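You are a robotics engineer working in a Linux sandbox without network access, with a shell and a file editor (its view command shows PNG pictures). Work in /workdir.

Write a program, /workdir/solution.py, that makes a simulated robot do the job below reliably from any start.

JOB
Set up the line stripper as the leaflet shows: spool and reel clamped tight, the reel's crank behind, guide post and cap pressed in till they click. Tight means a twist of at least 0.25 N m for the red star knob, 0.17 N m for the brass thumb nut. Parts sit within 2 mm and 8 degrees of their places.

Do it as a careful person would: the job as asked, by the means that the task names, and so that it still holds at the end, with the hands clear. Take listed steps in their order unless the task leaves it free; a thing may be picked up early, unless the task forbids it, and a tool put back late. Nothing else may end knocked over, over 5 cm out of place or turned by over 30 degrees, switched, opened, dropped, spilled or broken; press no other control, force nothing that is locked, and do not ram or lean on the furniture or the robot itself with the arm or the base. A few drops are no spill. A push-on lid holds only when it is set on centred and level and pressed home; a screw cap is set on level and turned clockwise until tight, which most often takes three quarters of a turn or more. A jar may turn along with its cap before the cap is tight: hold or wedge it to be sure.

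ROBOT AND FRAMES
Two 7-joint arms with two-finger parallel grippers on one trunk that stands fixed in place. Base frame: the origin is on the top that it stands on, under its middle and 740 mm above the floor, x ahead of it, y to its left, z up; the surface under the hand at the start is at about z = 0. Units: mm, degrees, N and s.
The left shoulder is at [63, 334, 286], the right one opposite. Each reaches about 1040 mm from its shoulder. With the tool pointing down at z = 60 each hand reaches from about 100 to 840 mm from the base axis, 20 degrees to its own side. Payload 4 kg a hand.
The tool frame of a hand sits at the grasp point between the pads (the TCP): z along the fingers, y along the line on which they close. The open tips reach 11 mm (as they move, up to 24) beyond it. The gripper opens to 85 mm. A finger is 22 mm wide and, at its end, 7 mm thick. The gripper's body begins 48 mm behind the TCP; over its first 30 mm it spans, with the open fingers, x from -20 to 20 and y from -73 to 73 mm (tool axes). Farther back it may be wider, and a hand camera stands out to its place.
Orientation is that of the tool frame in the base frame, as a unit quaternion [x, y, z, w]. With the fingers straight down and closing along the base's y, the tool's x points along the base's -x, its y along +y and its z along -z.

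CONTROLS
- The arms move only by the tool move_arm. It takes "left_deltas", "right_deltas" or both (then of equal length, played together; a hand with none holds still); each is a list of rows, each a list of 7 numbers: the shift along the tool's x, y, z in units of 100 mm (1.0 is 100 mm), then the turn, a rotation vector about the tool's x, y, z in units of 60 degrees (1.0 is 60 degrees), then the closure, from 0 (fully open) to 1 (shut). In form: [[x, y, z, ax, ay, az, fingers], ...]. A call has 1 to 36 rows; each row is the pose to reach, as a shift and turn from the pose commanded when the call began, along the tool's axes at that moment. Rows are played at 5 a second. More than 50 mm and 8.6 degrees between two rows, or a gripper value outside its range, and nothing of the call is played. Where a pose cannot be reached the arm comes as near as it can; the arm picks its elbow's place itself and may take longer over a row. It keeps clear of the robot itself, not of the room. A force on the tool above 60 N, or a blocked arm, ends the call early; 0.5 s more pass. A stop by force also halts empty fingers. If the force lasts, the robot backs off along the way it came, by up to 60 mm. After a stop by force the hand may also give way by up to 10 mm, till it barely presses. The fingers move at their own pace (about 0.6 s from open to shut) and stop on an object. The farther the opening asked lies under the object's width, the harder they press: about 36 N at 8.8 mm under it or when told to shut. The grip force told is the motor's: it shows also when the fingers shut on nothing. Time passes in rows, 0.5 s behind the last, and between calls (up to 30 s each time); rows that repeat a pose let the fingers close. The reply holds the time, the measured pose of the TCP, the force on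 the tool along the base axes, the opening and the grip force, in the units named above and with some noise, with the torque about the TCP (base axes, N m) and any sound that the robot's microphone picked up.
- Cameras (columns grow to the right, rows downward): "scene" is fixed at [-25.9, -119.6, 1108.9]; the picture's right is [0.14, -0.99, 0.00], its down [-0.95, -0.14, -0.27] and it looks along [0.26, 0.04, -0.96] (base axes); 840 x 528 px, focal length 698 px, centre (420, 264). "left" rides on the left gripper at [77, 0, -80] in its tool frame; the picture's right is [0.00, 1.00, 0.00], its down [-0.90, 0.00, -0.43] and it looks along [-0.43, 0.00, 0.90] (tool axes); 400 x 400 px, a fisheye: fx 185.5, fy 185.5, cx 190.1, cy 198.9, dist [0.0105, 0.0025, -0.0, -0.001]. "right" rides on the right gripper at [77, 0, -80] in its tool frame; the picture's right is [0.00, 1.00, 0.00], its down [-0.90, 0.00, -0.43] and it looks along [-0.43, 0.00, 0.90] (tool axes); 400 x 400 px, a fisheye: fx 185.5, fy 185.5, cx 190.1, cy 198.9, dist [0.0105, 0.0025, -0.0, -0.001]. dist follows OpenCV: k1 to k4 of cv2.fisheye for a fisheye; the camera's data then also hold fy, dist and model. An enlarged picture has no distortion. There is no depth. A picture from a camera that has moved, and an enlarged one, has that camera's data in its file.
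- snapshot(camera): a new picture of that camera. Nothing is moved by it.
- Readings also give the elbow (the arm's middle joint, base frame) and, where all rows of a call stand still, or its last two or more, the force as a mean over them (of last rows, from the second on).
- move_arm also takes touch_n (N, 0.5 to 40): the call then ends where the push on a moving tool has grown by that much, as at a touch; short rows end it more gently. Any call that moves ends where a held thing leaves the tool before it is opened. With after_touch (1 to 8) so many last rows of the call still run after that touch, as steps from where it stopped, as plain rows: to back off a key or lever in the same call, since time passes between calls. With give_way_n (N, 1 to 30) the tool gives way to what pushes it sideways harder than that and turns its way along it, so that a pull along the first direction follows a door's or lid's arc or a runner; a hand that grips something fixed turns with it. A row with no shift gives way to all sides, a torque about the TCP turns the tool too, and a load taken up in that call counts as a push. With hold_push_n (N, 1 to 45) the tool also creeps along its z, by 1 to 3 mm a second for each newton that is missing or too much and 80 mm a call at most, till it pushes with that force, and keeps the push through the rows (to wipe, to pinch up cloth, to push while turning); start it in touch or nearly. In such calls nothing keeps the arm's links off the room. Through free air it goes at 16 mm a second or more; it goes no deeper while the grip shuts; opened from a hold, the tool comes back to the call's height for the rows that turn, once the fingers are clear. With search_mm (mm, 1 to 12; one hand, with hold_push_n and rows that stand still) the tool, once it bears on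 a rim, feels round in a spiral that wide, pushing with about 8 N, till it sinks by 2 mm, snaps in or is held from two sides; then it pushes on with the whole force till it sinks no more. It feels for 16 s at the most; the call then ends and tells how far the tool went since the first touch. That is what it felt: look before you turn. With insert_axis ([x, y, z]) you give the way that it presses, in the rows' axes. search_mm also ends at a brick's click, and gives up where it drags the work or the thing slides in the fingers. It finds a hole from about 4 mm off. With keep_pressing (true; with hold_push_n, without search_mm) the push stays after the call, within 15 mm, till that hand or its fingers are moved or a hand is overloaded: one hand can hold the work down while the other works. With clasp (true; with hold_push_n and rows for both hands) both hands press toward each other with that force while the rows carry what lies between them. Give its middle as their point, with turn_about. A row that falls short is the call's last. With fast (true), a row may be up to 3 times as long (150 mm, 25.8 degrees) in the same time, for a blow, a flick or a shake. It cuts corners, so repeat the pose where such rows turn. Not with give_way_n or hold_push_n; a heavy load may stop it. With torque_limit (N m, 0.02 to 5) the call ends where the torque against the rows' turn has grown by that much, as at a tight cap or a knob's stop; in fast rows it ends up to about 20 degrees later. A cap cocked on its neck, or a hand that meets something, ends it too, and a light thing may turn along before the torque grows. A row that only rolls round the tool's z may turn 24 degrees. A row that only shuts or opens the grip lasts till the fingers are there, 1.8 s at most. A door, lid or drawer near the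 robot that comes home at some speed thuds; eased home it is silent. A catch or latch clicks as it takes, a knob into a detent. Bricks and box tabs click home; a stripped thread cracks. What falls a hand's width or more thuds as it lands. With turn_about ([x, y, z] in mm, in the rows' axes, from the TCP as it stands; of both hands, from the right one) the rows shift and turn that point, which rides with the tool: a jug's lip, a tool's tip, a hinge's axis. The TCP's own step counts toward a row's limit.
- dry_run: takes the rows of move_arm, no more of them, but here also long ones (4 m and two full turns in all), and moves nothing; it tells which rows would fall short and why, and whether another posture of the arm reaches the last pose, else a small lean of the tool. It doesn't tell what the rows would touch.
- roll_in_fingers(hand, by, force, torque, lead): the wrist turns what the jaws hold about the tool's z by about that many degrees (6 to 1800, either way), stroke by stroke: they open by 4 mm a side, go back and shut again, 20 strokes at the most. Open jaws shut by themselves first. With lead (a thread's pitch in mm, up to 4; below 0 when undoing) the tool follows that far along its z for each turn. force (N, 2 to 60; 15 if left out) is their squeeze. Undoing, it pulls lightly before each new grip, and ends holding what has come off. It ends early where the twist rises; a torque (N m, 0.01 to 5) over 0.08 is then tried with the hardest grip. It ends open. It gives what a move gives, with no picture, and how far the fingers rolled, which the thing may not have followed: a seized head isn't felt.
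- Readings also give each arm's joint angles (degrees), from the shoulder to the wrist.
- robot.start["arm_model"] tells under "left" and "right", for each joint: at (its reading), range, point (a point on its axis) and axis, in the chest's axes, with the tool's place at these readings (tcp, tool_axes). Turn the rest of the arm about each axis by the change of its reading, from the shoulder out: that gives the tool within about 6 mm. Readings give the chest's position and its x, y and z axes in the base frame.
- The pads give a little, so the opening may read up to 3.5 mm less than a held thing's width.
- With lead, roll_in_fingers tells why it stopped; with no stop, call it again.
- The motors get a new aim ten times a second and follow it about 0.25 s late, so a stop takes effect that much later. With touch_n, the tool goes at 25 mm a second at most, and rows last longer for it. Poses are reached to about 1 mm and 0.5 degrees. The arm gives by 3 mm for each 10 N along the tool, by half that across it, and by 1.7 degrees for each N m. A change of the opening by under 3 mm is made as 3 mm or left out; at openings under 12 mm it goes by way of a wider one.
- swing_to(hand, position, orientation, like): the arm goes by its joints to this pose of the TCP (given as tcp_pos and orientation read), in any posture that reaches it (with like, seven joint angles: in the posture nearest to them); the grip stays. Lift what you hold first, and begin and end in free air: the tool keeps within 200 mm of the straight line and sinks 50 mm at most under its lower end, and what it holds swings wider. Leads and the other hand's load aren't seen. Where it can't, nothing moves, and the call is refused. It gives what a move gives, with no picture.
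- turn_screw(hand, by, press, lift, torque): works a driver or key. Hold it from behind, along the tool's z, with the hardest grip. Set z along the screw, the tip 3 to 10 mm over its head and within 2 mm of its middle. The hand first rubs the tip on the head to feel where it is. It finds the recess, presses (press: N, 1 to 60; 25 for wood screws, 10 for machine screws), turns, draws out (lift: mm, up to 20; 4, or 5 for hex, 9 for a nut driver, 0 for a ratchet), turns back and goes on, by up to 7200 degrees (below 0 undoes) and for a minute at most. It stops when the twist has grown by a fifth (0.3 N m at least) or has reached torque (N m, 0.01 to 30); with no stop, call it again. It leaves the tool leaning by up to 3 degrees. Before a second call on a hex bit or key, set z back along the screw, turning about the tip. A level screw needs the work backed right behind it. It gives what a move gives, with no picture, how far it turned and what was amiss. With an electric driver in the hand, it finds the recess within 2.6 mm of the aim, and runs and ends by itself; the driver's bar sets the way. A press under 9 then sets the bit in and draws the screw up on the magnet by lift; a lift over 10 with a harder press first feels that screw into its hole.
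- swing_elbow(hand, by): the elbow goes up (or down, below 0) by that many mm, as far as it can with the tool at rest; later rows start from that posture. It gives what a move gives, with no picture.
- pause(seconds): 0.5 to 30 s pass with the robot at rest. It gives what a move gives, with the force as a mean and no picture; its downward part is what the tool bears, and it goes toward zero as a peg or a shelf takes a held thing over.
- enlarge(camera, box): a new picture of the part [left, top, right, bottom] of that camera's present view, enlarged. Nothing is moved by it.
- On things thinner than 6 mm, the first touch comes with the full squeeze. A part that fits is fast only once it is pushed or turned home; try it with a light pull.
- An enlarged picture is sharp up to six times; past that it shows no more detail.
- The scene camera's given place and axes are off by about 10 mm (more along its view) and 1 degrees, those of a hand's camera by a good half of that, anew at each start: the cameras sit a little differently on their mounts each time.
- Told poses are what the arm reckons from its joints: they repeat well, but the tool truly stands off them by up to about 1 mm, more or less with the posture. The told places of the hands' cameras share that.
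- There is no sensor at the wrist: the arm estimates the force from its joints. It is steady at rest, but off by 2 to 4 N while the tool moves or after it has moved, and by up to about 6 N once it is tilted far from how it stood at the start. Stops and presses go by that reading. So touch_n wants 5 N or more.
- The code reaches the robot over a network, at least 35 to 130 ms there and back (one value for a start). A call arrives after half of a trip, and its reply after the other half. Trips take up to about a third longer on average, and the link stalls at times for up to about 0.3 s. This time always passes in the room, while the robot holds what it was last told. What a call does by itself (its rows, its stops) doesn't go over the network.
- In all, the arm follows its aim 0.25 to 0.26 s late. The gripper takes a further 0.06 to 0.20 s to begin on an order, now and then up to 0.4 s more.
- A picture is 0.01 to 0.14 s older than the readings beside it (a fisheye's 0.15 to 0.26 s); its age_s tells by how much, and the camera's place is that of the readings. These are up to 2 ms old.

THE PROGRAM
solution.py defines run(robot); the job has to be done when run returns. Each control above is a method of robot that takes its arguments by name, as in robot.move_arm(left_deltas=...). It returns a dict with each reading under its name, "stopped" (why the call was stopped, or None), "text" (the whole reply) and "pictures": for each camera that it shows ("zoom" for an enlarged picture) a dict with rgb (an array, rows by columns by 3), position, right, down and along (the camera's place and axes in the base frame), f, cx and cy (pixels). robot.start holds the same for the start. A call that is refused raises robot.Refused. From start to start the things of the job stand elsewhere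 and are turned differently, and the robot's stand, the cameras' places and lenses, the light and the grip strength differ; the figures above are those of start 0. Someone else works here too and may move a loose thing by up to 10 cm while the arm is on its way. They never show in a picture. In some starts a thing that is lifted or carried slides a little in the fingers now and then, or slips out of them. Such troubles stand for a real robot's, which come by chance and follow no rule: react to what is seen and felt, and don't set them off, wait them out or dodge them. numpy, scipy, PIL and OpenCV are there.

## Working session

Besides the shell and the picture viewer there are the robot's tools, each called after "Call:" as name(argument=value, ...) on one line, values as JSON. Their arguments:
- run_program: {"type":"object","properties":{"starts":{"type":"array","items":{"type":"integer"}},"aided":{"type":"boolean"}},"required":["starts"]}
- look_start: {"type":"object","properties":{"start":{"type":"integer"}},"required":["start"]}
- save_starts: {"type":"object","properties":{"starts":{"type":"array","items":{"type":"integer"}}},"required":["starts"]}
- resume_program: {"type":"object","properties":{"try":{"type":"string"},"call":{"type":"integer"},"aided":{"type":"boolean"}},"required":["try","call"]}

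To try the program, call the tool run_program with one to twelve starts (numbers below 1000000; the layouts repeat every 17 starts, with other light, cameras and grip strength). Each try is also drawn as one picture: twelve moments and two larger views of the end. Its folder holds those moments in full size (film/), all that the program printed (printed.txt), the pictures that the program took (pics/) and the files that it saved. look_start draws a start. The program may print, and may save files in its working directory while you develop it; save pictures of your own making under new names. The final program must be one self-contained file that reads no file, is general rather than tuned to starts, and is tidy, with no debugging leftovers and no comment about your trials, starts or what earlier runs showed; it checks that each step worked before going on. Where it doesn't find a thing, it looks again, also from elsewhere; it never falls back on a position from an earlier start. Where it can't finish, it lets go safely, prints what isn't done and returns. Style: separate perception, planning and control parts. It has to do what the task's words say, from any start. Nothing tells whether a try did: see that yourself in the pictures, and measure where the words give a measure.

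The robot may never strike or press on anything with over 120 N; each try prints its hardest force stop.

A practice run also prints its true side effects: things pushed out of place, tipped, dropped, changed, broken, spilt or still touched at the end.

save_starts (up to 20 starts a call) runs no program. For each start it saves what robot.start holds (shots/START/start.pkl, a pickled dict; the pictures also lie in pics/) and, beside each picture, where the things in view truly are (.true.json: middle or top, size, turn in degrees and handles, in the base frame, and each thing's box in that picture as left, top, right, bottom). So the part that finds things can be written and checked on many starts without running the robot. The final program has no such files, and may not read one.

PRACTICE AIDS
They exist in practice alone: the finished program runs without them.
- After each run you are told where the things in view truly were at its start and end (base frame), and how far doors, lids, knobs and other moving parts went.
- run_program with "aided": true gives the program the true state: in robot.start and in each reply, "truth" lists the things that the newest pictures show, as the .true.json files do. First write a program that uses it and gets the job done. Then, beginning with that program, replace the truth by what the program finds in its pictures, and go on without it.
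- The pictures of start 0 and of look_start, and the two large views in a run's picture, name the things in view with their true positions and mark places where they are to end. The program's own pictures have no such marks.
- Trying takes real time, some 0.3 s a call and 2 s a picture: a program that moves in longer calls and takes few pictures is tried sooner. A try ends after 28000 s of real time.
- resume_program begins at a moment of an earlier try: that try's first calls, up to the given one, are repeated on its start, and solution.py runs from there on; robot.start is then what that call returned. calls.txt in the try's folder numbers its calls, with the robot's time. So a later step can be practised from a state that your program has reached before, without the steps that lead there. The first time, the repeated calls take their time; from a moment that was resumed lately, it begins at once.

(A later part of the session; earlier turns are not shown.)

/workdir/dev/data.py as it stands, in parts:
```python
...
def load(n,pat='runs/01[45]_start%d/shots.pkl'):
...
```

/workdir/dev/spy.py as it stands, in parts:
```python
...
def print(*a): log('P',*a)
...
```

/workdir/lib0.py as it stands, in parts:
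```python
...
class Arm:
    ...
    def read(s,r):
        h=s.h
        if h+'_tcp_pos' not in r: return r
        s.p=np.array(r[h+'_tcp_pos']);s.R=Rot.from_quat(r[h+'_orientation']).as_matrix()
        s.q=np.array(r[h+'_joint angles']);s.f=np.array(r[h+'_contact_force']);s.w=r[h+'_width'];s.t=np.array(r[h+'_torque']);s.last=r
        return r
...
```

```bash
cd /workdir && cat runs/030_start111/pics/488_zoom.json; echo; cat src/c_cameras.py; cat dev/spy.py
```

```text
{"position": [356.2, -147.5, 187.5], "right": [-0.9661, -0.2579, 0.0122], "down": [-0.1956, 0.7617, 0.6178], "along": [-0.1686, 0.5944, -0.7863], "f": 294.2, "cx": 208.8, "cy": 95.8, "age_s": 0.246}

# ======================================================================================
# Perception: cameras and their calibration
# ======================================================================================

CAMERA_PLACE = np.array([77.0, 0.0, -80.0])
WIDE_TILES = ((-0.45, -0.35, 0.5), (0.45, -0.35, 0.5))    # middle and half width, on the plane at depth 1
# The ranges of the logarithms of red over green, of blue over green and of lightness.
COLOURS = {"white": ((-0.06, 0.06), (-0.06, 0.09), (-0.9, 1)), "cream": ((-0.05, 0.08), (-0.3, -0.06), (-1.3, 1)),
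           "black": ((-0.1, 0.12), (-0.15, 0.15), (-9, -0.5)), "steel": ((-0.06, 0.12), (-0.17, 0.08), (-1.6, 1)),
           "brass": ((0.0, 0.6), (-9, -0.46), (-9, 1)), "wood": ((0.09, 0.32), (-0.5, -0.18), (-9, 1)),
           "red": ((0.38, 9), (-0.25, 0.2), (-9, 1)), "blue": ((-9, -0.26), (0.35, 9), (-9, 1)),
           "green": ((-9, -0.35), (-9, -0.15), (-9, 1))}


class Camera:
    """A hand's camera. Its correction is how it truly sits, seen from where it is told to sit."""

    def __init__(self, robot, hand):
        self.robot, self.hand = robot, hand
        self.lens = robot.snapshot(camera=hand)["pictures"][hand]
        self.correction = pose()
        self.balance = np.ones(3)

    def _pixels(self, spots):
        lens = self.lens
        matrix = np.array([[lens["f"], 0, lens["cx"]], [0, lens["fy"], lens["cy"]], [0, 0, 1.0]])
        return cv2.fisheye.distortPoints(spots[None], matrix, np.array(lens["dist"], float))[0]

    def _enlarge(self, across, down, half, screen):
        spots = np.array([across, down]) + half * np.array([(-1.0, 0), (1, 0), (0, -1), (0, 1)])
        pixels = np.clip(self._pixels(spots), 0, len(self.lens["rgb"]))
        try:
            reply = self.robot.enlarge(camera=self.hand, box=np.r_[pixels.min(axis=0), pixels.max(axis=0)].tolist())
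        except self.robot.Refused as refusal:
            raise Trouble(f"the {self.hand} camera gives no picture: {refusal}") from refusal
        return View(reply["pictures"]["zoom"], self, screen)

    def wide(self, screen):
        return [self._enlarge(*tile, screen) for tile in WIDE_TILES]

    def close(self, tool, point, radius, screen):
        mount = pose(CAMERA_PLACE, pitch=-25.5) @ pose(yaw=90) @ self.correction
        sight = apply(inverse(tool @ mount), point)
        half = np.clip(radius * length(sight) / sight[2] ** 2, 0.17, 0.7)
        return self._enlarge(*(sight[:2] / sight[2]), half, screen)


class View:
    """An enlarged picture. Its screen is the part of the robot that may have been in the way."""

    def __init__(self, picture, camera, screen):
        self.rgb = np.ascontiguousarray(picture["rgb"], np.uint8)
        self.camera = camera
        self.screen = screen.only(screen.distances(picture["position"])[:, 0] > 15)
        self.told = pose(picture["position"])
        axes = np.transpose([picture["right"], picture["down"], picture["along"]])
        self.told[:3, :3] = Rotation.from_matrix(axes).as_matrix()
        self.focal = picture["f"]
        self.centre = np.array([picture["cx"], picture["cy"]]) - 0.25
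        self.size = np.array(self.rgb.shape[1::-1])

    @property
    def frame(self):
        return self.told @ self.camera.correction

    @property
    def eye(self):
        return self.frame[:3, 3]

    def project(self, points):
        local = apply(inverse(self.frame), points)
        return local[..., :2] / np.maximum(local[..., 2:], 1.0) * self.focal + self.centre

    def sights(self, pixels):
        """The lines of sight through these pixels, in the camera's axes."""
        flat = (np.reshape(pixels, (-1, 2)) - self.centre) / self.focal
        return unit(np.c_[flat, np.ones(len(flat))])

    def shows(self, pixels, border=2):
        return ((pixels > border) & (pixels < self.size - 1 - border)).all(axis=-1)

    def scale(self, point):
        """Pixels for each millimetre at that point."""
        return self.focal / max(apply(inverse(self.frame), point)[2], 1.0)

    def screens_before(self, point, radius, screens):
        return (screens + self.screen).near(np.linspace(point, self.eye, 14), radius + 20)

    def visible(self, samples, screens):
        samples = samples.facing(self.eye)
        samples = samples.only(self.shows(self.project(samples.points)))
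        return samples.only(~screens.hide(self.eye, samples.points))

    @cached_property
    def shades(self):
        """The picture on a scale on which edges count alike in light and shadow."""
        return cv2.GaussianBlur(np.log(self.rgb + np.float32(24)), (0, 0), 0.6 + self.focal / 2500)

    @cached_property
    def _masks(self):
        balanced = cv2.GaussianBlur(np.float32(self.rgb * self.camera.balance), (0, 0), 1)
        red, green, blue = cv2.split(np.log(balanced + 8))
        tints = cv2.merge([red - green, blue - green, green - np.float32(np.log(255))])
        return {colour: np.packbits(cv2.inRange(tints, *np.array(ranges, float).T.copy()), axis=1)
                for colour, ranges in COLOURS.items()}

    def mask(self, colour):
        return np.float32(np.unpackbits(self._masks[colour], axis=1))

    @lru_cache(maxsize=24)
    def edge_field(self, shrink):
        """The picture's edges at a smaller size: for each pixel, a vector at twice their angle."""
        small = cv2.resize(self.shades, None, fx=1 / shrink, fy=1 / shrink, interpolation=cv2.INTER_AREA)
        x, y = cv2.Sobel(small, -1, 1, 0, scale=1 / 8), cv2.Sobel(small, -1, 0, 1, scale=1 / 8)
        xx, xy, yy = ((a * b).sum(axis=-1) for a, b in ((x, x), (x, y), (y, y)))
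        return cv2.GaussianBlur(np.dstack([xx - yy, 2 * xy]) / (xx + yy + 0.09 ** 2)[..., None], (0, 0), 0.7)

    @cached_property
    def features(self):
        sift = cv2.SIFT_create(nfeatures=500, contrastThreshold=0.015, enable_precise_upscale=True)
        spots, looks = sift.detectAndCompute(cv2.cvtColor(self.rgb, cv2.COLOR_RGB2GRAY), None)
        return self.sights([spot.pt for spot in spots]), looks


def matched_sights(views):
    """Rows of: two views' numbers, and their two lines of sight to the same spot."""
    matches = []
    for (i, first), (j, second) in itertools.combinations(enumerate(views), 2):
        (sights, looks), (other_sights, other_looks) = first.features, second.features
        if 30 < length(first.eye - second.eye) < 450 and min(len(sights), len(other_sights)) > 1:
            matches += [(i, j, *sights[best.queryIdx], *other_sights[best.trainIdx])
                        for best, rival in cv2.BFMatcher().knnMatch(looks, other_looks, k=2)
                        if best.distance < 0.7 * rival.distance]
    return np.array(matches)


def calibrate(views):
    """Corrects the cameras' mounts so that lines of sight to the same spot meet."""
    cameras = list(dict.fromkeys(view.camera for view in views))
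    owners = [cameras.index(view.camera) for view in views]
    told = np.array([view.told for view in views])

    def misses(values, matches):
        frames = told @ np.array([twist(six[:3], six[3:]) for six in values.reshape(-1, 6)])[owners]
        first, second = frames[matches[:, 0].astype(int)], frames[matches[:, 1].astype(int)]
        a = np.einsum("nij,nj->ni", first[:, :3, :3], matches[:, 2:5])
        b = np.einsum("nij,nj->ni", second[:, :3, :3], matches[:, 5:8])
        normal, base = np.cross(a, b), second[:, :3, 3] - first[:, :3, 3]
        sine = length(normal) + 1e-9
        ranges = np.array([(np.cross(base, sight) * normal).sum(axis=1) for sight in (b, a)]) / sine ** 2
        in_pixels = (base * normal).sum(axis=1) / sine / length(ranges.T) * views[0].focal
        return in_pixels, (sine > 0.12) & (ranges > 170).all(axis=0) & (ranges < 900).all(axis=0)

    def errors(values, matches, scale):
        miss = misses(values, matches)[0]
        return np.r_[np.sign(miss) * scale * np.sqrt(np.log1p((miss / scale) ** 2)), 0.02 * values]

    values, matches = np.zeros(6 * len(cameras)), matched_sights(views)
    miss, plausible = misses(values, matches)
    matches = matches[plausible & (np.abs(miss) < 20)]
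    for scale in (4, 1.5, 0.5, 0.3):
        values = least_squares(errors, values, args=(matches, scale), x_scale="jac", max_nfev=15).x
    for camera, six in zip(cameras, values.reshape(-1, 6)):
        camera.correction = twist(six[:3], six[3:])


def white_balance(views):
    """The gains that make the brightest things in the views, white paper and white paint, neutral."""
    pixels = np.concatenate([cv2.resize(view.rgb, (80, 80), interpolation=cv2.INTER_AREA) for view in views])
    pixels = pixels[pixels.max(axis=-1) < 248].astype(float)
    brightest = pixels[pixels.min(axis=1) >= np.percentile(pixels.min(axis=1), 92)]
    return np.median(brightest[:, 1:2] / brightest, axis=0)
import pickle,time,traceback,sys
_LOG=open('log.txt','w');_R=[None]
np.set_printoptions(precision=1,suppress=True,linewidth=250)
def log(*a):
    t=_R[0].last['clock'] if _R[0] else 0
    _LOG.write(' '.join(('%.0f '%t+' '.join('%.2f'%x if isinstance(x,float) else str(x) for x in a)).split(' ')).replace('[ ','[').replace('  ',' ').replace('  ',' ').replace('[ ','[')+'\n');_LOG.flush()
def print(*a): log('P',*a)
def fs(F,s=None): return f"{(apply(F,s.middle) if s else F[:3,3])} y{yaw_of(F):.1f} t{tilt_of(F):.1f}"
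class Spy:
    def __init__(s,robot): s.r=robot;s.pics=[];s.start=robot.start;s.Refused=robot.Refused;s.last=robot.start;s.n=0;s.truth=[];s.arms={};s.events=[];s.known={};s.held=None
    def __getattr__(s,n):
        def f(**k):
            s.n+=1
            if s.last['clock']>4300: raise SystemError('too long')
            try: r=getattr(s.r,n)(**k)
            except s.Refused as e: log('!REFUSED',s.n,n,e,k if n!='move_arm' else '');raise
            if 'clock' in r and 'left_tcp_pos' in r: s.last=r
            if n=='enlarge':
                z=r['pictures']['zoom'];s.truth=r.get('truth') or []
                for t in s.truth:
                    c=np.array(t['centre']);old=s.known.setdefault(t['name'],[]);many={'parts board':3,'black foot clamp':2,'brass thumb nut':2}.get(t['name'],1)
                    d=[length(c-o) for o in old]
                    if not d or min(d)>4 and len(old)<many: old.append(c)
                    elif min(d)>4:
                        same=[np.array(u['centre']) for u in s.truth if u['name']==t['name']]
                        i=min(range(len(old)),key=lambda i:d[i]+1e4*any(length(u-old[i])<4 for u in same))
                        if t['name']!=s.held: log('M',t['name'],old[i],c)
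                        old[i]=c
                s.pics.append(dict(z,rgb=None,call=s.n,hand=k['camera'],truth=r.get('truth'),state={h:(a.tool.copy(),a.width) for h,a in s.arms.items()}));z['call']=s.n
            elif n!='snapshot' and n!='dry_run':
                h=k.get('hand') or ('left' if 'left_deltas' in k else 'right');g=lambda x:np.array(r[h+'_'+x])
                T=pose(g('tcp_pos'));T[:3,:3]=Rotation.from_quat(g('orientation')).as_matrix()
                who=[x.name for x in traceback.extract_stack()[:-1] if x.name not in('play','rest')][-2:]
                log('c%d'%s.n,h[0],'.'.join(who),len(k.get(h+'_deltas',[])),fs(T@FINGERS_DOWN),'f',g('contact_force').round(),'tq %.2f'%g('torque')[2],'w%.1f g%.0f'%(g('width'),g('gripper_force')),'e %.0f'%length(g('elbow')-elbow_at(h,joints_of(h,T))[:3,3]),'HEARD '+str(r['heard']) if r.get('heard') else '','STOP '+r['stopped'][:100].replace('; the commanded pose is now the measured one','') if r.get('stopped') else '')
            return r
        return f
def _wrap(owner,name,after):
    d=owner is None;f=globals()[name] if d else getattr(owner,name)
    def g(*a,**k):
        t=time.process_time();r=f(*a,**k)
        try: after(r,time.process_time()-t,*a)
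        except Exception: log(traceback.format_exc())
        return r
    globals().__setitem__(name,g) if d else setattr(owner,name,g)
def _truth(name,p):
    c=[t for t in _R[0].truth if t['name']==name]
    if not c: return ''
    t=min(c,key=lambda t:length(t['centre']-p));return f"truth {np.array(t['centre'])} y{t['yaw']} t{t['tilt']}"
_NAMES={id(v):k for k,v in list(globals().items()) if isinstance(v,(Shape,Kind))}
def _w(world): return [(_NAMES[id(t.kind or t.shape)],t.frame,t.fitted) for t in world.things]
def _refit(r,t,part,views,world):
    kind=part.kind
    log('F',kind.name,fs(r.frame,r.shape),'s',r.score,_truth(kind.name,r.middle),[v.call for v in views]);_R[0].events.append(('refit',kind.name,part.frame,[v.call for v in views],_w(world.without(part)),r.frame,r.score,part.handled))
def _hand(r,t,shape,in_tool,tool,view,screens):
    k=[k for k,_ in STEPS if k.shape is shape][0]
    log('H',k.name,'d',r.middle-apply(in_tool,shape.middle),turn_of(r.frame@inverse(in_tool)),'s',r.score,'at',apply(tool,r.middle),_truth(k.name,apply(tool,r.middle)),view.call);_R[0].events.append(('hand',k.name,tool@in_tool,[view.call],tool,tool@r.frame,r.score))
_wrap(None,'refit',_refit);_wrap(None,'fit_in_hand',_hand)
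_wrap(None,'find_parts',lambda r,t,k,*a:log('S',k.name,'%.0fs'%t,*[f'{f.middle.round()} {f.score:.2f}' for f in r[:4]]))
_wrap(None,'find_stripper',lambda r,t,*a:log('S stripper',fs(r.frame),r.score))
_wrap(None,'find_leaflet',lambda r,t,*a:log('S leaflet',fs(r.frame),r.score))
_wrap(None,'find_boards',lambda r,t,*a:log('S boards',*[f'{f.middle.round()} {f.score:.2f}' for f in r]))
_wrap(None,'plan_strokes',lambda r,t,*a:log('T strokes',r and (r.hand,fs(r.start@FINGERS_DOWN),r.sweep)))
_wrap(TransferPlanner,'to',lambda r,t,s,g:log('T',s.part.kind.name,'%.0fs'%t,r and f"{r.hand} {r.cost:.0f} o{r.opening} {fs(s.frame@r.grasp@FINGERS_DOWN)} -> {fs(r.goal@r.grasp@FINGERS_DOWN)}"))
_wrap(Arm,'__init__',lambda r,t,s,robot,h:robot.arms.__setitem__(h,s))
_wrap(View,'__init__',lambda r,t,s,p,*a:setattr(s,'call',p['call']))
_wrap(Lookout,'confirm',lambda r,t,s,p,v:log('C',r,fs(p.frame,p.shape)))
_wrap(None,'grip',lambda r,t,a,tr:setattr(_R[0],'held',tr.part.kind.name))
def _cp(r,t,world,hand,load,goal,entry):
    space, tool = Space(hand, world.without(load.part), BARE), goal @ inverse(load.in_tool)
    way = [backed(tool, back) for back in PLACE_BACKS] + [shifted(tool, UP * (entry + 10))]
    log('R' if r else 'P noroom',load.part.kind.name,entry,max(strain(hand,s) for s in way),float(min(space.hand_room(s,load.width) for s in way)))
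_wrap(None,'can_place',_cp)
_wrap(Router,'_detour',lambda r,t,s:log('P detour','%.0fs'%t,r and len(r.across)))
_wrap(Lookout,'recheck',lambda r,t,s,p:log('K',fs(p.frame,p.shape),_truth(p.kind.name,p.middle)))
_wrap(None,'loosen',lambda *a:log('P loosened'))
def _dump(*a):
    R=_R[0];pickle.dump(dict(pics=R.pics,events=R.events,cams={h:(a.camera.correction,a.camera.balance) for h,a in R.arms.items()}),open('run.pkl','wb'))
def _state(r,t,s,*a):
    _R[0].events.append(('state',_R[0].n,_w(s.world),s.rig.arm.hand));log('STATE',_R[0].n);_dump()
_ds=Fitter._do_step
def _ds2(s,*a):
    try: _ds(s,*a)
    except Exception:
        log('!FAILED',traceback.format_exc()[-600:]);s._free_hand()
    if _R[0].last['clock']>4000: raise SystemError('too long')
Fitter._do_step=_ds2
_wrap(Fitter,'_do_step',_state);_wrap(Lookout,'survey',_state)
_run=run
def run(robot):
    _R[0]=Spy(robot);t0=time.time();log('wall',time.strftime('%X'))
    try: _run(_R[0])
    except Exception: log('!EXC',traceback.format_exc())
    _dump();log('P wall',time.strftime('%X'),time.time()-t0)
```

```bash
cd /workdir && cat src/d_finding.py
```

```text
# ======================================================================================
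# Perception: fitting shapes to pictures
# ======================================================================================

UNCHECKED_COLOUR = 0.75     # stands for the match of a colour that the shape itself hides


def sample(image, pixels):
    pixels = np.ascontiguousarray(pixels, np.float32)
    return cv2.remap(image, pixels, None, cv2.INTER_LINEAR, borderMode=cv2.BORDER_REPLICATE)


def outline(view, edges):
    """Where the edges lie in the picture, and which way is across them."""
    pixels = view.project(edges.points)
    along = unit(view.project(edges.points + 0.1 * edges.tangents) - pixels)
    return pixels, along[:, ::-1] * (-1, 1)


def edge_evidence(view, edges, pivot, reach):
    """For each edge sample: the places across it, in mm, of the three clearest edges within the reach;
    how clear they are; and how far the sample moves for each shift and turn about the pivot."""
    pixels, across = outline(view, edges)
    scale = view.scale(pivot)
    count = int(reach * scale) + 4
    steps = np.arange(-count, count + 1)
    lines = pixels[:, None] + steps[:, None] * across[:, None]
    sideways = across[:, None, ::-1] * (1, -1) * max(1.0, 0.4 * scale)
    profiles = sum(sample(view.shades, lines + shift * sideways) for shift in (-1, 0, 1)) / 3
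    slope = length(np.gradient(profiles, axis=1))
    before, here, after = slope[:, :-2], slope[:, 1:-1], slope[:, 2:]
    peaks = np.where((here > before) & (here >= after), here, 0)
    places = steps[1:-1] + np.clip((after - before) / (4 * here - 2 * before - 2 * after + 1e-9), -0.5, 0.5)
    clearest = np.argsort(-peaks, axis=1)[:, :3]
    places, peaks = (np.take_along_axis(values, clearest, axis=1) for values in (places, peaks))
    moves = np.stack([((view.project(edges.points + axis) - pixels) * across).sum(axis=1) for axis in np.eye(3)], 1)
    turns = np.radians(np.cross(edges.points - pivot, moves))
    return (places / scale, peaks ** 2 / (peaks ** 2 + 0.05 ** 2), np.c_[moves, turns] / scale,
            np.full(len(pixels), np.hypot(0.3, 0.5 / scale)))


def colour_match(shape, frame, view, screens):
    """How well the shape's colour fills its outline and ends there, and what share of the shape shows."""
    front = shape.skin.at_most(300).moved(frame).facing(view.eye)
    front = front.only(~shape.solids.moved(frame).hide(view.eye, front.points))
    if shape.painted and len(front.points) < 20:
        edges = shape.edges.at_most(100).moved(frame).facing(view.eye)
        return UNCHECKED_COLOUR, (len(view.visible(edges, screens).points) + 1e-9) / len(edges.points)
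    skin = view.visible(front, screens)
    weights = (unit(view.eye - skin.points) * skin.first).sum(axis=1)
    if len(weights) < 3:
        return 0.0, 1e-9
    pixels, ways = view.project(apply(frame, shape.edges.points)), heading(np.arange(0, 360, 20))[:, :2]
    around = pixels[(pixels @ ways.T).argmax(axis=0)] + ways * (2 + 1.5 * view.scale(frame[:3, 3]))
    mask = view.mask(shape.colour)
    inside = np.average(sample(mask, [view.project(skin.points)])[0], weights=weights)
    match = min(1.0, 0.25 + inside) * (1 - 0.25 * sample(mask, [around]).mean())
    return match, len(weights) / max(len(front.points), 20)


@dataclass
class Fit:
    shape: Shape
    frame: np.ndarray
    score: float = 0.0          # how far the pictures bear out the shape's edges and colour, from 0 to 1
    agreement: float = 0.0      # the same for its visible edges alone

    @property
    def middle(self):
        return apply(self.frame, self.shape.middle)

    def __lt__(self, other):
        return self.score < other.score


def fit(shape, frame, views, screens, slack, doubt=(30, 30, 30, 20, 20, 20), axes=np.eye(3)):
    """Moves a shape by about the slack at most, until its edges lie on those of the pictures.

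    The doubt tells how far it may be expected to shift along and turn about the given axes.
    """
    to_axes = np.kron(np.eye(2), axes.T)
    stiffness = to_axes.T @ np.diag(8.0 / np.square(doubt)) @ to_axes
    screens = [view.screens_before(apply(frame, shape.middle), shape.radius, screens) for view in views]
    total, samples = np.zeros(6), shape.edges.at_most(1200)
    for width in slack * np.array([0.6, 0.3, 0.12, 0, 0]):
        pivot, solids, edges = apply(frame, shape.middle), shape.solids.moved(frame), samples.moved(frame)
        seen = [(view, view.visible(edges, solids + others)) for view, others in zip(views, screens)]
        seen = [(view, part) for view, part in seen if len(part.points) > 8]
        if not seen:
            return Fit(shape, frame)
        evidence = [edge_evidence(view, part, pivot, 2 * width + 0.6) for view, part in seen]
        places, clearness, motion, noise = (np.concatenate(field) for field in zip(*evidence))
        step = np.zeros(6)
        for share in (1, 1, 0.8, 0.65, 0.5):
            blur = np.hypot(share * width, noise)
            votes = clearness * np.exp(-0.5 * ((places - (motion @ step)[:, None]) / blur[:, None]) ** 2)
            support = votes.sum(axis=1)
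            aims = (votes * places).sum(axis=1) / (support + 1e-9)
            weighted = motion.T * support / (support + 0.4) / blur ** 2
            step = np.linalg.solve(weighted @ motion + stiffness, weighted @ aims - stiffness @ total)
        if not shape.period:
            step[3:] -= frame[:3, 2] * (step[3:] @ frame[:3, 2])
        total += step
        frame = twist(pivot + step[:3], step[3:]) @ pose(-pivot) @ frame
    matches, shares = zip(*(colour_match(shape, frame, *pair) for pair in zip(views, screens)))
    marked = apply(inverse(frame), np.concatenate([part.points for _, part in seen]))[:, 2] > shape.hallmark
    agreement = min(float(some.max(axis=1).mean()) for some in (votes, votes[marked]) if len(some) > 8)
    in_sight = min(1.0, 1.7 * max(shares))
    score = shape.telling * agreement * in_sight * float(np.average(matches, weights=shares))
    return Fit(shape, frame, score, agreement)


# ======================================================================================
# Perception: searching for things
# ======================================================================================

LEVELS = (10, 12, 22, 28, 56)       # the heights of the faces on which a part may lie
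PERCH_LEVELS = (*LEVELS, 38, 70, 139, 160)
CLEAR, SURE, LIKELY, POSSIBLE = 0.55, 0.45, 0.35, 0.15     # scores of a fit
LEVEL_MOVES = (30, 30, 0.01, 0.001, 0.001, 20)
UPRIGHT_MOVES = (30, 30, 30, 0.001, 0.001, 20)
TILTS = ((15, 30, 45, 60), (75, 90, 105), (120, 135, 150, 165, 180))    # leaning, on the side, upside down
ASKEW = [pose(yaw=yaw) for yaw in range(-16, 17, 2)]


def best_views(views, points, screens, count):
    """Some views that show these points well, from different sides."""
    middle = points.mean(axis=0)
    worth = {}
    for view in views:
        shown = points[view.shows(view.project(points))]
        if len(shown):
            before = view.screens_before(middle, length(points - middle).max(), screens)
            worth[view] = (np.sum(~before.hide(view.eye, shown)) / len(points)) ** 2 * view.scale(middle) ** 0.5
    chosen = []
    while len(chosen) < count and max(worth.values(), default=0) > 0:
        chosen.append(max(worth, key=worth.get))
        sight = chosen[-1].eye - middle
        worth = {view: value * min(1, 0.5 + angle_between(view.eye - middle, sight) / 50)
                 for view, value in worth.items() if view not in chosen}
    return chosen


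def scan(shape, attitudes, spots, views, screens, pitch):
    """Tries the shape in each attitude at each spot: its heart over the spot, its lowest point level with it.
    Gives the best placing for each attitude."""
    middle = np.append(spots[:, :2].mean(axis=0), spots[:, 2].max())
    edges = shape.edges.at_most(250 + 20 * len(shape.solids.frames))
    screens = [view.screens_before(middle, 1.5 * shape.radius, screens) for view in views]
    placings = []
    for attitude in attitudes:
        frame = shifted(attitude, middle - (*apply(attitude, shape.heart)[:2], shape.lowest(attitude)))
        heart, solids, moved = apply(frame, shape.heart), shape.solids.moved(frame), edges.moved(frame)
        scores, count = np.zeros(len(spots)), 10
        for view, others in zip(views, screens):
            pixels, across = outline(view, view.visible(moved, solids + others))
            if len(pixels):
                shrink = max(1, round(pitch * view.scale(heart) / 2))
                shifts = view.project(heart + spots - middle) - view.project(heart)
                field = sample(view.edge_field(shrink), (pixels + 0.5) / shrink - 0.5 + shifts[:, None] / shrink)
                doubled = np.c_[across[:, 0] ** 2 - across[:, 1] ** 2, 2 * across[:, 0] * across[:, 1]]
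                scores += field.reshape(len(spots), -1) @ np.float32(doubled.ravel())
                count += len(pixels)
        placings.append(Fit(shape, shifted(frame, spots[scores.argmax()] - middle), scores.max() / count))
    return sorted(placings, reverse=True)


def search_pitch(shape):
    return float(np.clip(shape.radius / 12, 2, 6))


def upright_attitudes(shape):
    step = np.degrees(1.6 * search_pitch(shape) / shape.radius) * (3 if shape.period == 90 else 1)
    return [pose(yaw=yaw) for yaw in spread(shape.period / 2, step)]


def tilted_attitudes(shape, tilts):
    spins = {0: (0,), 60: (0, 15, 30, 45), 90: (0, 30, 60), 180: (0, 90), 360: QUARTERS}[shape.period]
    step = np.degrees(2 * search_pitch(shape) / shape.radius)
    return [pose(yaw=yaw, pitch=tilt) @ pose(yaw=spin) for tilt in tilts for spin in spins
            for yaw in spread(180, step / (np.sin(np.radians(tilt)) + 0.02 if shape.period in (0, 90) else 1))]


def floor_of(area, pitch, ground):
    """A grid of points, in rows and columns, on the topmost faces within the area (two corners)."""
    xs, ys = (np.arange(low, high, 2 * pitch) for low, high in zip(area[0][:2], area[1][:2]))
    floor = grid(xs, ys, [0])
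    floor[:, 2] = ground.heights(floor, PERCH_LEVELS)
    return floor.reshape(len(xs), len(ys), 3)


def patch_on(floor, pitch, ground):
    """The spots round these points of the floor, at each height that occurs among them."""
    levels = set(floor[:, 2]) - {0, 10, 12} | ({0, 5.5, 11} if floor[:, 2].min() < 15 else set())
    offsets = grid(spread(pitch, pitch), spread(pitch, pitch), sorted(levels) if len(ground.frames) else [0])
    return (floor[:, None] * (1, 1, 0) + offsets).reshape(-1, 3)


def all_patches(shape, area, ground):
    """Patches of spots that cover the area."""
    pitch = search_pitch(shape)
    floor = floor_of(area, pitch, ground).reshape(-1, 3)
    tiles = floor[:, :2] // (18 + 0.64 * shape.radius) @ (1, 1000)
    return [patch_on(floor[tiles == tile], pitch, ground) for tile in np.unique(tiles)]


def coloured_patches(shape, area, views, screens, ground=Solids()):
    """Patches of spots within the area where the shape's colour shows, the clearest first."""
    pitch, size = search_pitch(shape), length(shape.skin.points - shape.heart).mean()
    floor_rows = floor_of(area, pitch, ground)
    floor = floor_rows.reshape(-1, 3)
    points = floor + UP * shape.skin.points[:, 2].max()
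    sightings = []
    for view in views:
        pixels = view.project(points)
        shown = np.flatnonzero(view.shows(pixels))
        columns, rows = pixels[shown].round().astype(int).T
        sightings.append((shown, view.mask(shape.colour)[rows, columns]))
    shown, votes = (np.concatenate(field) for field in zip(*sightings))
    share = np.bincount(shown, votes, len(points)) / (np.bincount(shown, None, len(points)) + 0.3)
    share[share < 0.2] = 0
    voted = np.flatnonzero(share)
    share[voted] *= ~screens.hide(points[voted] + UP * 300, points[voted] + UP * 5)
    share, around = (cv2.GaussianBlur(share.reshape(len(floor_rows), -1), (0, 0), blur * size / pitch)
                     for blur in (0.25, 0.8))
    peak = cv2.dilate(share, np.ones((2 * int(0.5 * size / pitch) + 1,) * 2))
    share = np.where((share > 0.1) & (share > 0.8 * peak), np.maximum(share - around, 0) + 0.1 * share, 0).ravel()
    patches = []
    while share.any():
        within = length((floor - floor[share.argmax()])[:, :2]) < 10 + 0.36 * shape.radius
        share[within] = 0
        patches.append(patch_on(floor[within], pitch, ground))
    return patches


def settle(shape, attitudes, spots, views, screens, tries=2, doubt=(30, 30, 30, 20, 20, 20)):
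    """The best fit of the shape that starts from one of these attitudes and spots."""
    pitch = search_pitch(shape)
    return max(fit(shape, placing.frame, views, screens, 1.6 * pitch, doubt)
               for placing in scan(shape, attitudes, spots, views, screens, pitch)[:tries])


def find_flat(shape, attitudes, patches, views, screens):
    """Fits of a large thing that stands flat on the table, the best first."""
    fits = []
    for spots in patches:
        nominal = spots.mean(axis=0) + shape.edges.at_most(60).points - shape.heart * (1, 1, 0) + UP * 15
        fits.append(settle(shape, attitudes, spots, best_views(views, nominal, screens, 7), screens, doubt=LEVEL_MOVES))
    return sorted(fits, reverse=True)


def find_stripper(views):
    patches = coloured_patches(STRIPPER, ((0, -600), (750, 750)), views, TRUNK)[:3]
    return max(find_flat(STRIPPER, ASKEW, patches, views, TRUNK), default=Fit(STRIPPER, pose()))


def find_leaflet(stripper, views, screens):
    spots = apply(stripper, grid(np.arange(230, 330, 6), np.arange(-200, 200, 6), [4]))
    return find_flat(LEAFLET, ASKEW, [spots], views, screens)[0]


def find_boards(area, views, screens):
    boards = []
    for shape, count in ((WIDE_BOARD, 2), (NARROW_BOARD, 1)):
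        taken = joined(box(125, 100, (0, 60)).moved(board.frame) for board in boards)
        patches = coloured_patches(shape, area, views, screens + taken)[:3 * count]
        boards += distinct(find_flat(shape, upright_attitudes(shape), patches, views, screens))[:count]
    return boards


def distinct(fits):
    """The fits without those that lie within a better one."""
    kept = []
    for found in sorted(fits, reverse=True):
        if all(other.shape.solids.moved(other.frame).distance(found.middle)[0] > 3 for other in kept):
            kept.append(found)
    return kept


def resting(found, screens):
    """The fit, marked down if it sinks into the table or into another thing, or if it leans far over on nothing."""
    shape = found.shape
    local = shape.edges.points[::3]
    points, bare = apply(found.frame, local), local[:, 2] > shape.sunk - 0.1
    near = screens.near(found.middle, shape.radius)
    gaps = np.minimum(near.distance(points), points[:, 2])
    depth = -min(gaps[bare].min(), np.percentile((points[:, 2] - near.heights(points, LEVELS[:2]))[bare], 5))
    supports = points[gaps < gaps.min() + 5] - found.middle
    overhang = -(supports @ heading(np.arange(0, 360, 30)).T).max(axis=0).min() / length(local[:, :2]).max()
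    doubt = np.interp(depth, (2.5, 6), (1, 0.3)) * np.interp(overhang, (1.5, 3), (1, 0.5))
    return Fit(shape, found.frame, found.score * float(doubt))


def either_way(kind, found, views, screens):
    """The better of this fit and of the same turned over or, for the reel, turned round."""
    shape = kind.shape
    flips = [pose(yaw=180)] if kind is REEL else [] if kind.reversible else [pose(roll=180)]
    turned = [fit(shape, found.frame @ pose(shape.heart) @ flip @ pose(-shape.heart), views, screens, 3)
              for flip in flips]
    return max(resting(option, screens) for option in [found] + turned)


def place_part(kind, spots, views, screens, any_attitude):
    """The best fit of a part at these spots."""
    shape = kind.shape
    options = [settle(shape, upright_attitudes(shape), spots, views, screens, tries=2 if shape.period else 1)]
    if any_attitude:
        options += [settle(shape, tilted_attitudes(shape, tilts), spots, views, screens)
                    for tilts in TILTS[:2 if kind.reversible else 3]]
    return either_way(kind, max(options, key=lambda option: resting(option, screens)), views, screens)


def promising(shape, attitudes, patches, views, screens):
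    """For each patch: how well the shape's edges show there in these attitudes, its spots, and its best views."""
    for spots in patches:
        nominal = spots.mean(axis=0) + shape.radius * 0.8 * heading(np.arange(0, 360, 45)) + UP * (shape.middle[2] + 12)
        chosen = best_views(views, nominal, screens, 4)
        placing = scan(shape, attitudes, spots, chosen[:2], screens, search_pitch(shape))[0]
        yield resting(placing, screens).score + placing.score, spots, chosen


def find_parts(kind, count, area, views, world, any_attitude):
    """Fits for that many of the likeliest places of such a part in the area, the most certain first."""
    shape, screens = kind.shape, world.screens
    patches = coloured_patches(shape, area, views, screens, world.perches)[:150]
    places = list(promising(shape, upright_attitudes(shape), patches, views, screens))
    likeliest = sorted(range(len(places)), key=lambda number: -places[number][0])[:count]
    if any_attitude:
        likeliest = {*likeliest, *range(min(count, len(places)))}
    fits = [place_part(kind, *places[number][1:], screens, any_attitude) for number in likeliest]
    for board in world.things:
        if kind is POST and board.shape is NARROW_BOARD:
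            frame = board.frame @ pose(POST_HOLDER)
            chosen = best_views(views, apply(frame, grid([0], [0], [30, 70, 100])), screens, 4)
            fits.append(fit(shape, frame, chosen, screens, 4))
    return [found for found in distinct(fits) if not world.accounts_for(found.middle)]


def find_fallen(kind, count, area, views, world):
    """The same for a part that may lie anyhow. Unless its colour gives it away, it is sought by its edges alone."""
    shape, screens = kind.shape, world.screens
    fits = find_parts(kind, count, area, views, world, True)
    if not fits or fits[0].score < CLEAR:
        attitudes = upright_attitudes(shape) + tilted_attitudes(shape, [90] if shape.solids.tops.max() > 50 else [])
        places = list(promising(shape, attitudes, all_patches(shape, area, world.perches), views, screens))
        fits += [either_way(kind, settle(shape, attitudes, spots, chosen, screens), chosen, screens)
                 for _, spots, chosen in sorted(places, key=lambda place: -place[0])[:len(places) // 3]]
    return [found for found in distinct(fits) if not world.accounts_for(found.middle)][:count]


def refit(part, views, world):
    """The pose of a part that lies about where it is thought to, from close views."""
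    shape, frame, screens = part.shape, part.frame, world.without(part).screens
    found = fit(shape, frame, views, screens, 4)
    stayed = part.handled and length(found.middle - part.middle) < 2 and found.agreement >= LIKELY
    if stayed and found.score > POSSIBLE:
        found.score = max(found.score, SURE)
    if not (part.handled and found.score >= SURE):
        found = either_way(part.kind, found, views, screens)
        if found.score < CLEAR:
            offsets = spread(8 + 0.3 * shape.radius, search_pitch(shape))
            middle = apply(frame, shape.heart) * (1, 1, 0)
            levels = {shape.lowest(frame), *world.ground.heights(middle + 3 * grid(offsets, offsets, [0]), LEVELS)}
            spots = middle + grid(offsets, offsets, sorted(levels))
            found = max(found, place_part(part.kind, spots, views, screens, True))
    return levelled(found, views, world.without(part))


def levelled(found, views, world):
    """A part that lies nearly level does so exactly, and right on a known face, if the views allow that."""
    shape = found.shape
    lean = lean_of(shape.resting_axis(found.frame))
    if length(lean) > 14:
        return found
    frame = twist(found.middle, -lean) @ pose(-found.middle) @ found.frame
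    under = world.ground.heights(apply(frame, shape.edges.at_most(20).points), LEVELS)
    gap = min(shape.lowest(frame) - under, key=abs)
    options = [(frame, UPRIGHT_MOVES)]
    if abs(gap) < 3.6 and not (shape.sunk and tilt_of(frame) < 1):
        options.insert(0, (shifted(frame, -UP * gap), LEVEL_MOVES))
    for start, moves in options:
        level = fit(shape, start, views, world.screens, 2.5, moves)
        if level.score > 0.62 * found.score:
            return Fit(shape, level.frame, found.score)
    return found


def fit_in_hand(shape, in_tool, tool, view, screens):
    """How a held part lies in the tool frame. The jaws let it slide along the pads and turn between them."""
    def attempt(slide, doubt, handicap):
        slack = 4 if any(slide) else 2.5
        found = fit(shape, tool @ shifted(in_tool, slide), [view], screens, slack, doubt, tool[:3, :3])
        return Fit(shape, inverse(tool) @ found.frame, (found.score > POSSIBLE) * found.agreement - handicap)

    sliding, turning = (20, 0.5, 20, 0.3, 0.5, 0.5), (20, 0.5, 20, 0.3, 15, 5)
    found = max(attempt((0, 0, 0), sliding, 0), attempt((0, 0, 0), turning, 0.02))
    if found.score < CLEAR:
        found = max(found, *(attempt(slide, turning, 0.05) for slide in grid((-4, 0, 4), [0], (-4, 1, 4, 8))))
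    return found
```

```bash
cd /workdir && cat > tmp/a111.py <<'E'
from core import *
import json,glob,os
np.set_printoptions(precision=1,suppress=True,linewidth=200)
P='runs/030_start111/pics/'
fs=sorted(glob.glob(P+'*.json'))
print([os.path.basename(f)[:-5] for f in fs[:60]])
for f in fs[:5]: print(f,open(f).read())
for f in fs[5:60]:
    j=json.load(open(f));print(os.path.basename(f)[:3],j['position'],j['f'],end=' | ')
E
timeout 100 ./py tmp/a111.py; cat dev/rr.py
```

```text
['000_left', '000_right', '000_scene', '001_left', '002_right', '007_zoom', '008_zoom', '012_zoom', '013_zoom', '016_zoom', '017_zoom', '021_zoom', '022_zoom', '026_zoom', '027_zoom', '031_zoom', '032_zoom', '035_zoom', '036_zoom', '040_zoom', '041_zoom', '047_zoom', '048_zoom', '051_zoom', '052_zoom', '056_zoom', '057_zoom', '061_zoom', '062_zoom', '066_zoom', '067_zoom', '070_zoom', '071_zoom', '082_zoom', '083_zoom', '087_zoom', '088_zoom', '091_zoom', '092_zoom', '096_zoom', '097_zoom', '104_zoom', '105_zoom', '109_zoom', '110_zoom', '113_zoom', '114_zoom', '118_zoom', '119_zoom', '124_zoom', '127_zoom', '131_zoom', '144_zoom', '149_zoom', '158_zoom', '165_zoom', '168_zoom', '171_zoom', '178_zoom', '187_zoom']
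runs/030_start111/pics/000_left.json {"position": [466.7, -17.3, 404.3], "right": [0.0009, 1.0, -0.0017], "down": [0.9029, -0.0001, 0.4298], "along": [0.4298, -0.0019, -0.9029], "f": 185.5, "cx": 190.1, "cy": 198.9, "fy": 185.5, "dist": [0.0105, 0.0025, -0.0, -0.001], "model": "fisheye", "age_s": 0.196}
runs/030_start111/pics/000_right.json {"position": [360.5, -584.1, 399.9], "right": [-0.0016, 1.0, -0.0027], "down": [0.9023, 0.0026, 0.4311], "along": [0.4311, -0.0017, -0.9023], "f": 185.5, "cx": 190.1, "cy": 198.9, "fy": 185.5, "dist": [0.0105, 0.0025, -0.0, -0.001], "model": "fisheye", "age_s": 0.244}
runs/030_start111/pics/000_scene.json {"position": [-119.2, 28.7, 1183.1], "right": [-0.4288, -0.9034, 0.0], "down": [-0.8729, 0.4144, -0.2577], "along": [0.2328, -0.1105, -0.9662], "f": 499.6, "cx": 420.0, "cy": 264.0, "age_s": 0.076}
runs/030_start111/pics/001_left.json {"position": [466.6, -17.5, 404.3], "right": [0.0009, 1.0, -0.0015], "down": [0.903, -0.0002, 0.4297], "along": [0.4297, -0.0017, -0.903], "f": 185.5, "cx": 190.1, "cy": 198.9, "fy": 185.5, "dist": [0.0105, 0.0025, -0.0, -0.001], "model": "fisheye", "age_s": 0.199}
runs/030_start111/pics/002_right.json {"position": [360.2, -584.1, 399.9], "right": [-0.0008, 1.0, -0.0021], "down": [0.9024, 0.0016, 0.4309], "along": [0.4309, -0.0015, -0.9024], "f": 185.5, "cx": 190.1, "cy": 198.9, "fy": 185.5, "dist": [0.0105, 0.0025, -0.0, -0.001], "model": "fisheye", "age_s": 0.258}
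007 [426.6, 281.1, 500.0] 327.2 | 008 [426.6, 281.1, 500.0] 327.2 | 012 [448.7, 242.8, 419.8] 327.2 | 013 [448.7, 242.8, 419.7] 327.2 | 016 [439.0, 136.7, 426.0] 327.2 | 017 [439.0, 136.7, 426.0] 327.2 | 021 [477.0, -27.0, 387.3] 327.2 | 022 [477.0, -27.0, 387.3] 327.2 | 026 [378.9, 140.2, 426.1] 327.2 | 027 [379.0, 140.3, 426.1] 327.2 | 031 [256.7, 38.9, 410.1] 327.2 | 032 [256.7, 38.9, 410.1] 327.2 | 035 [366.0, 93.7, 409.8] 327.2 | 036 [366.0, 93.7, 409.8] 327.2 | 040 [426.5, -281.4, 499.3] 327.2 | 041 [426.5, -281.4, 499.3] 327.2 | 047 [448.8, -242.5, 419.2] 327.2 | 048 [448.8, -242.5, 419.2] 327.2 | 051 [440.0, -137.1, 425.8] 327.2 | 052 [439.3, -136.6, 425.9] 327.2 | 056 [476.0, 27.1, 386.8] 327.2 | 057 [476.0, 27.1, 386.8] 327.2 | 061 [379.6, -140.0, 426.0] 327.2 | 062 [379.6, -140.0, 426.0] 327.2 | 066 [257.1, -38.9, 409.6] 327.2 | 067 [257.1, -38.9, 409.6] 327.2 | 070 [365.8, -94.4, 409.5] 327.2 | 071 [365.8, -94.4, 409.5] 327.2 | 082 [312.6, -252.3, 389.0] 327.2 | 083 [312.6, -252.3, 389.0] 327.2 | 087 [468.3, -250.6, 427.4] 327.2 | 088 [468.3, -250.6, 427.4] 327.2 | 091 [613.8, -550.8, 389.0] 327.2 | 092 [613.9, -550.8, 389.0] 327.2 | 096 [302.2, -614.1, 389.3] 327.2 | 097 [302.2, -614.1, 389.3] 327.2 | 104 [311.3, 50.3, 390.0] 327.2 | 105 [311.3, 50.3, 390.0] 327.2 | 109 [467.4, 52.0, 428.6] 327.2 | 110 [467.4, 52.0, 428.6] 327.2 | 113 [445.7, 383.4, 428.7] 327.2 | 114 [445.7, 383.4, 428.7] 327.2 | 118 [268.6, 233.5, 389.6] 327.2 | 119 [268.6, 233.5, 389.6] 327.2 | 124 [449.7, -119.3, 343.9] 576.7 | 127 [521.1, 48.2, 270.8] 689.2 | 131 [342.6, 46.8, 270.9] 691.6 | 144 [49.6, 165.9, 235.6] 736.9 | 149 [159.6, 50.5, 169.2] 901.6 | 158 [-53.8, 118.0, 215.1] 734.2 | 165 [222.0, 161.9, 186.8] 916.9 | 168 [391.0, 270.0, 232.1] 928.2 | 171 [327.8, 459.7, 187.4] 919.7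 | 178 [342.2, -465.0, 237.5] 710.6 | 187 [513.1, -525.0, 178.4] 873.9 | 
# replay helpers for spy runs
from dev.data import *
import core
class Run:
    def __init__(s,run,start):
        s.dir=f'runs/{run:03d}_start{start}';D=pickle.load(open(s.dir+'/run.pkl','rb'));s.events=D['events'];s.cams={}
        for h,(c,b) in D['cams'].items():
            k=s.cams[h]=Camera.__new__(Camera);k.hand=h;k.correction=c;k.balance=b
        files=sorted(glob.glob(s.dir+'/pics/*_zoom.png'),key=lambda f:int(f.split('/')[-1].split('_')[0]))
        s.pics={p['call']:(p,f) for p,f in zip(D['pics'],files)}
    def view(s,call):
        p,f=s.pics[call];v=View(dict(p,rgb=cv2.imread(f)[:,:,::-1]),s.cams[p['hand']],joined(arm_solids(h,*x) for h,x in p['state'].items()));v.pic=p;v.call=call;return v
    def ev(s,what,name=''): return [e for e in s.events if e[0]==what and name in str(e[1])]
def world_from(w):
    W=World()
    for n,f,fitted in w:
        o=getattr(core,n);W.things.append(Thing(o.shape,f,o,fitted) if isinstance(o,Kind) else Thing(o,f))
    return W
```

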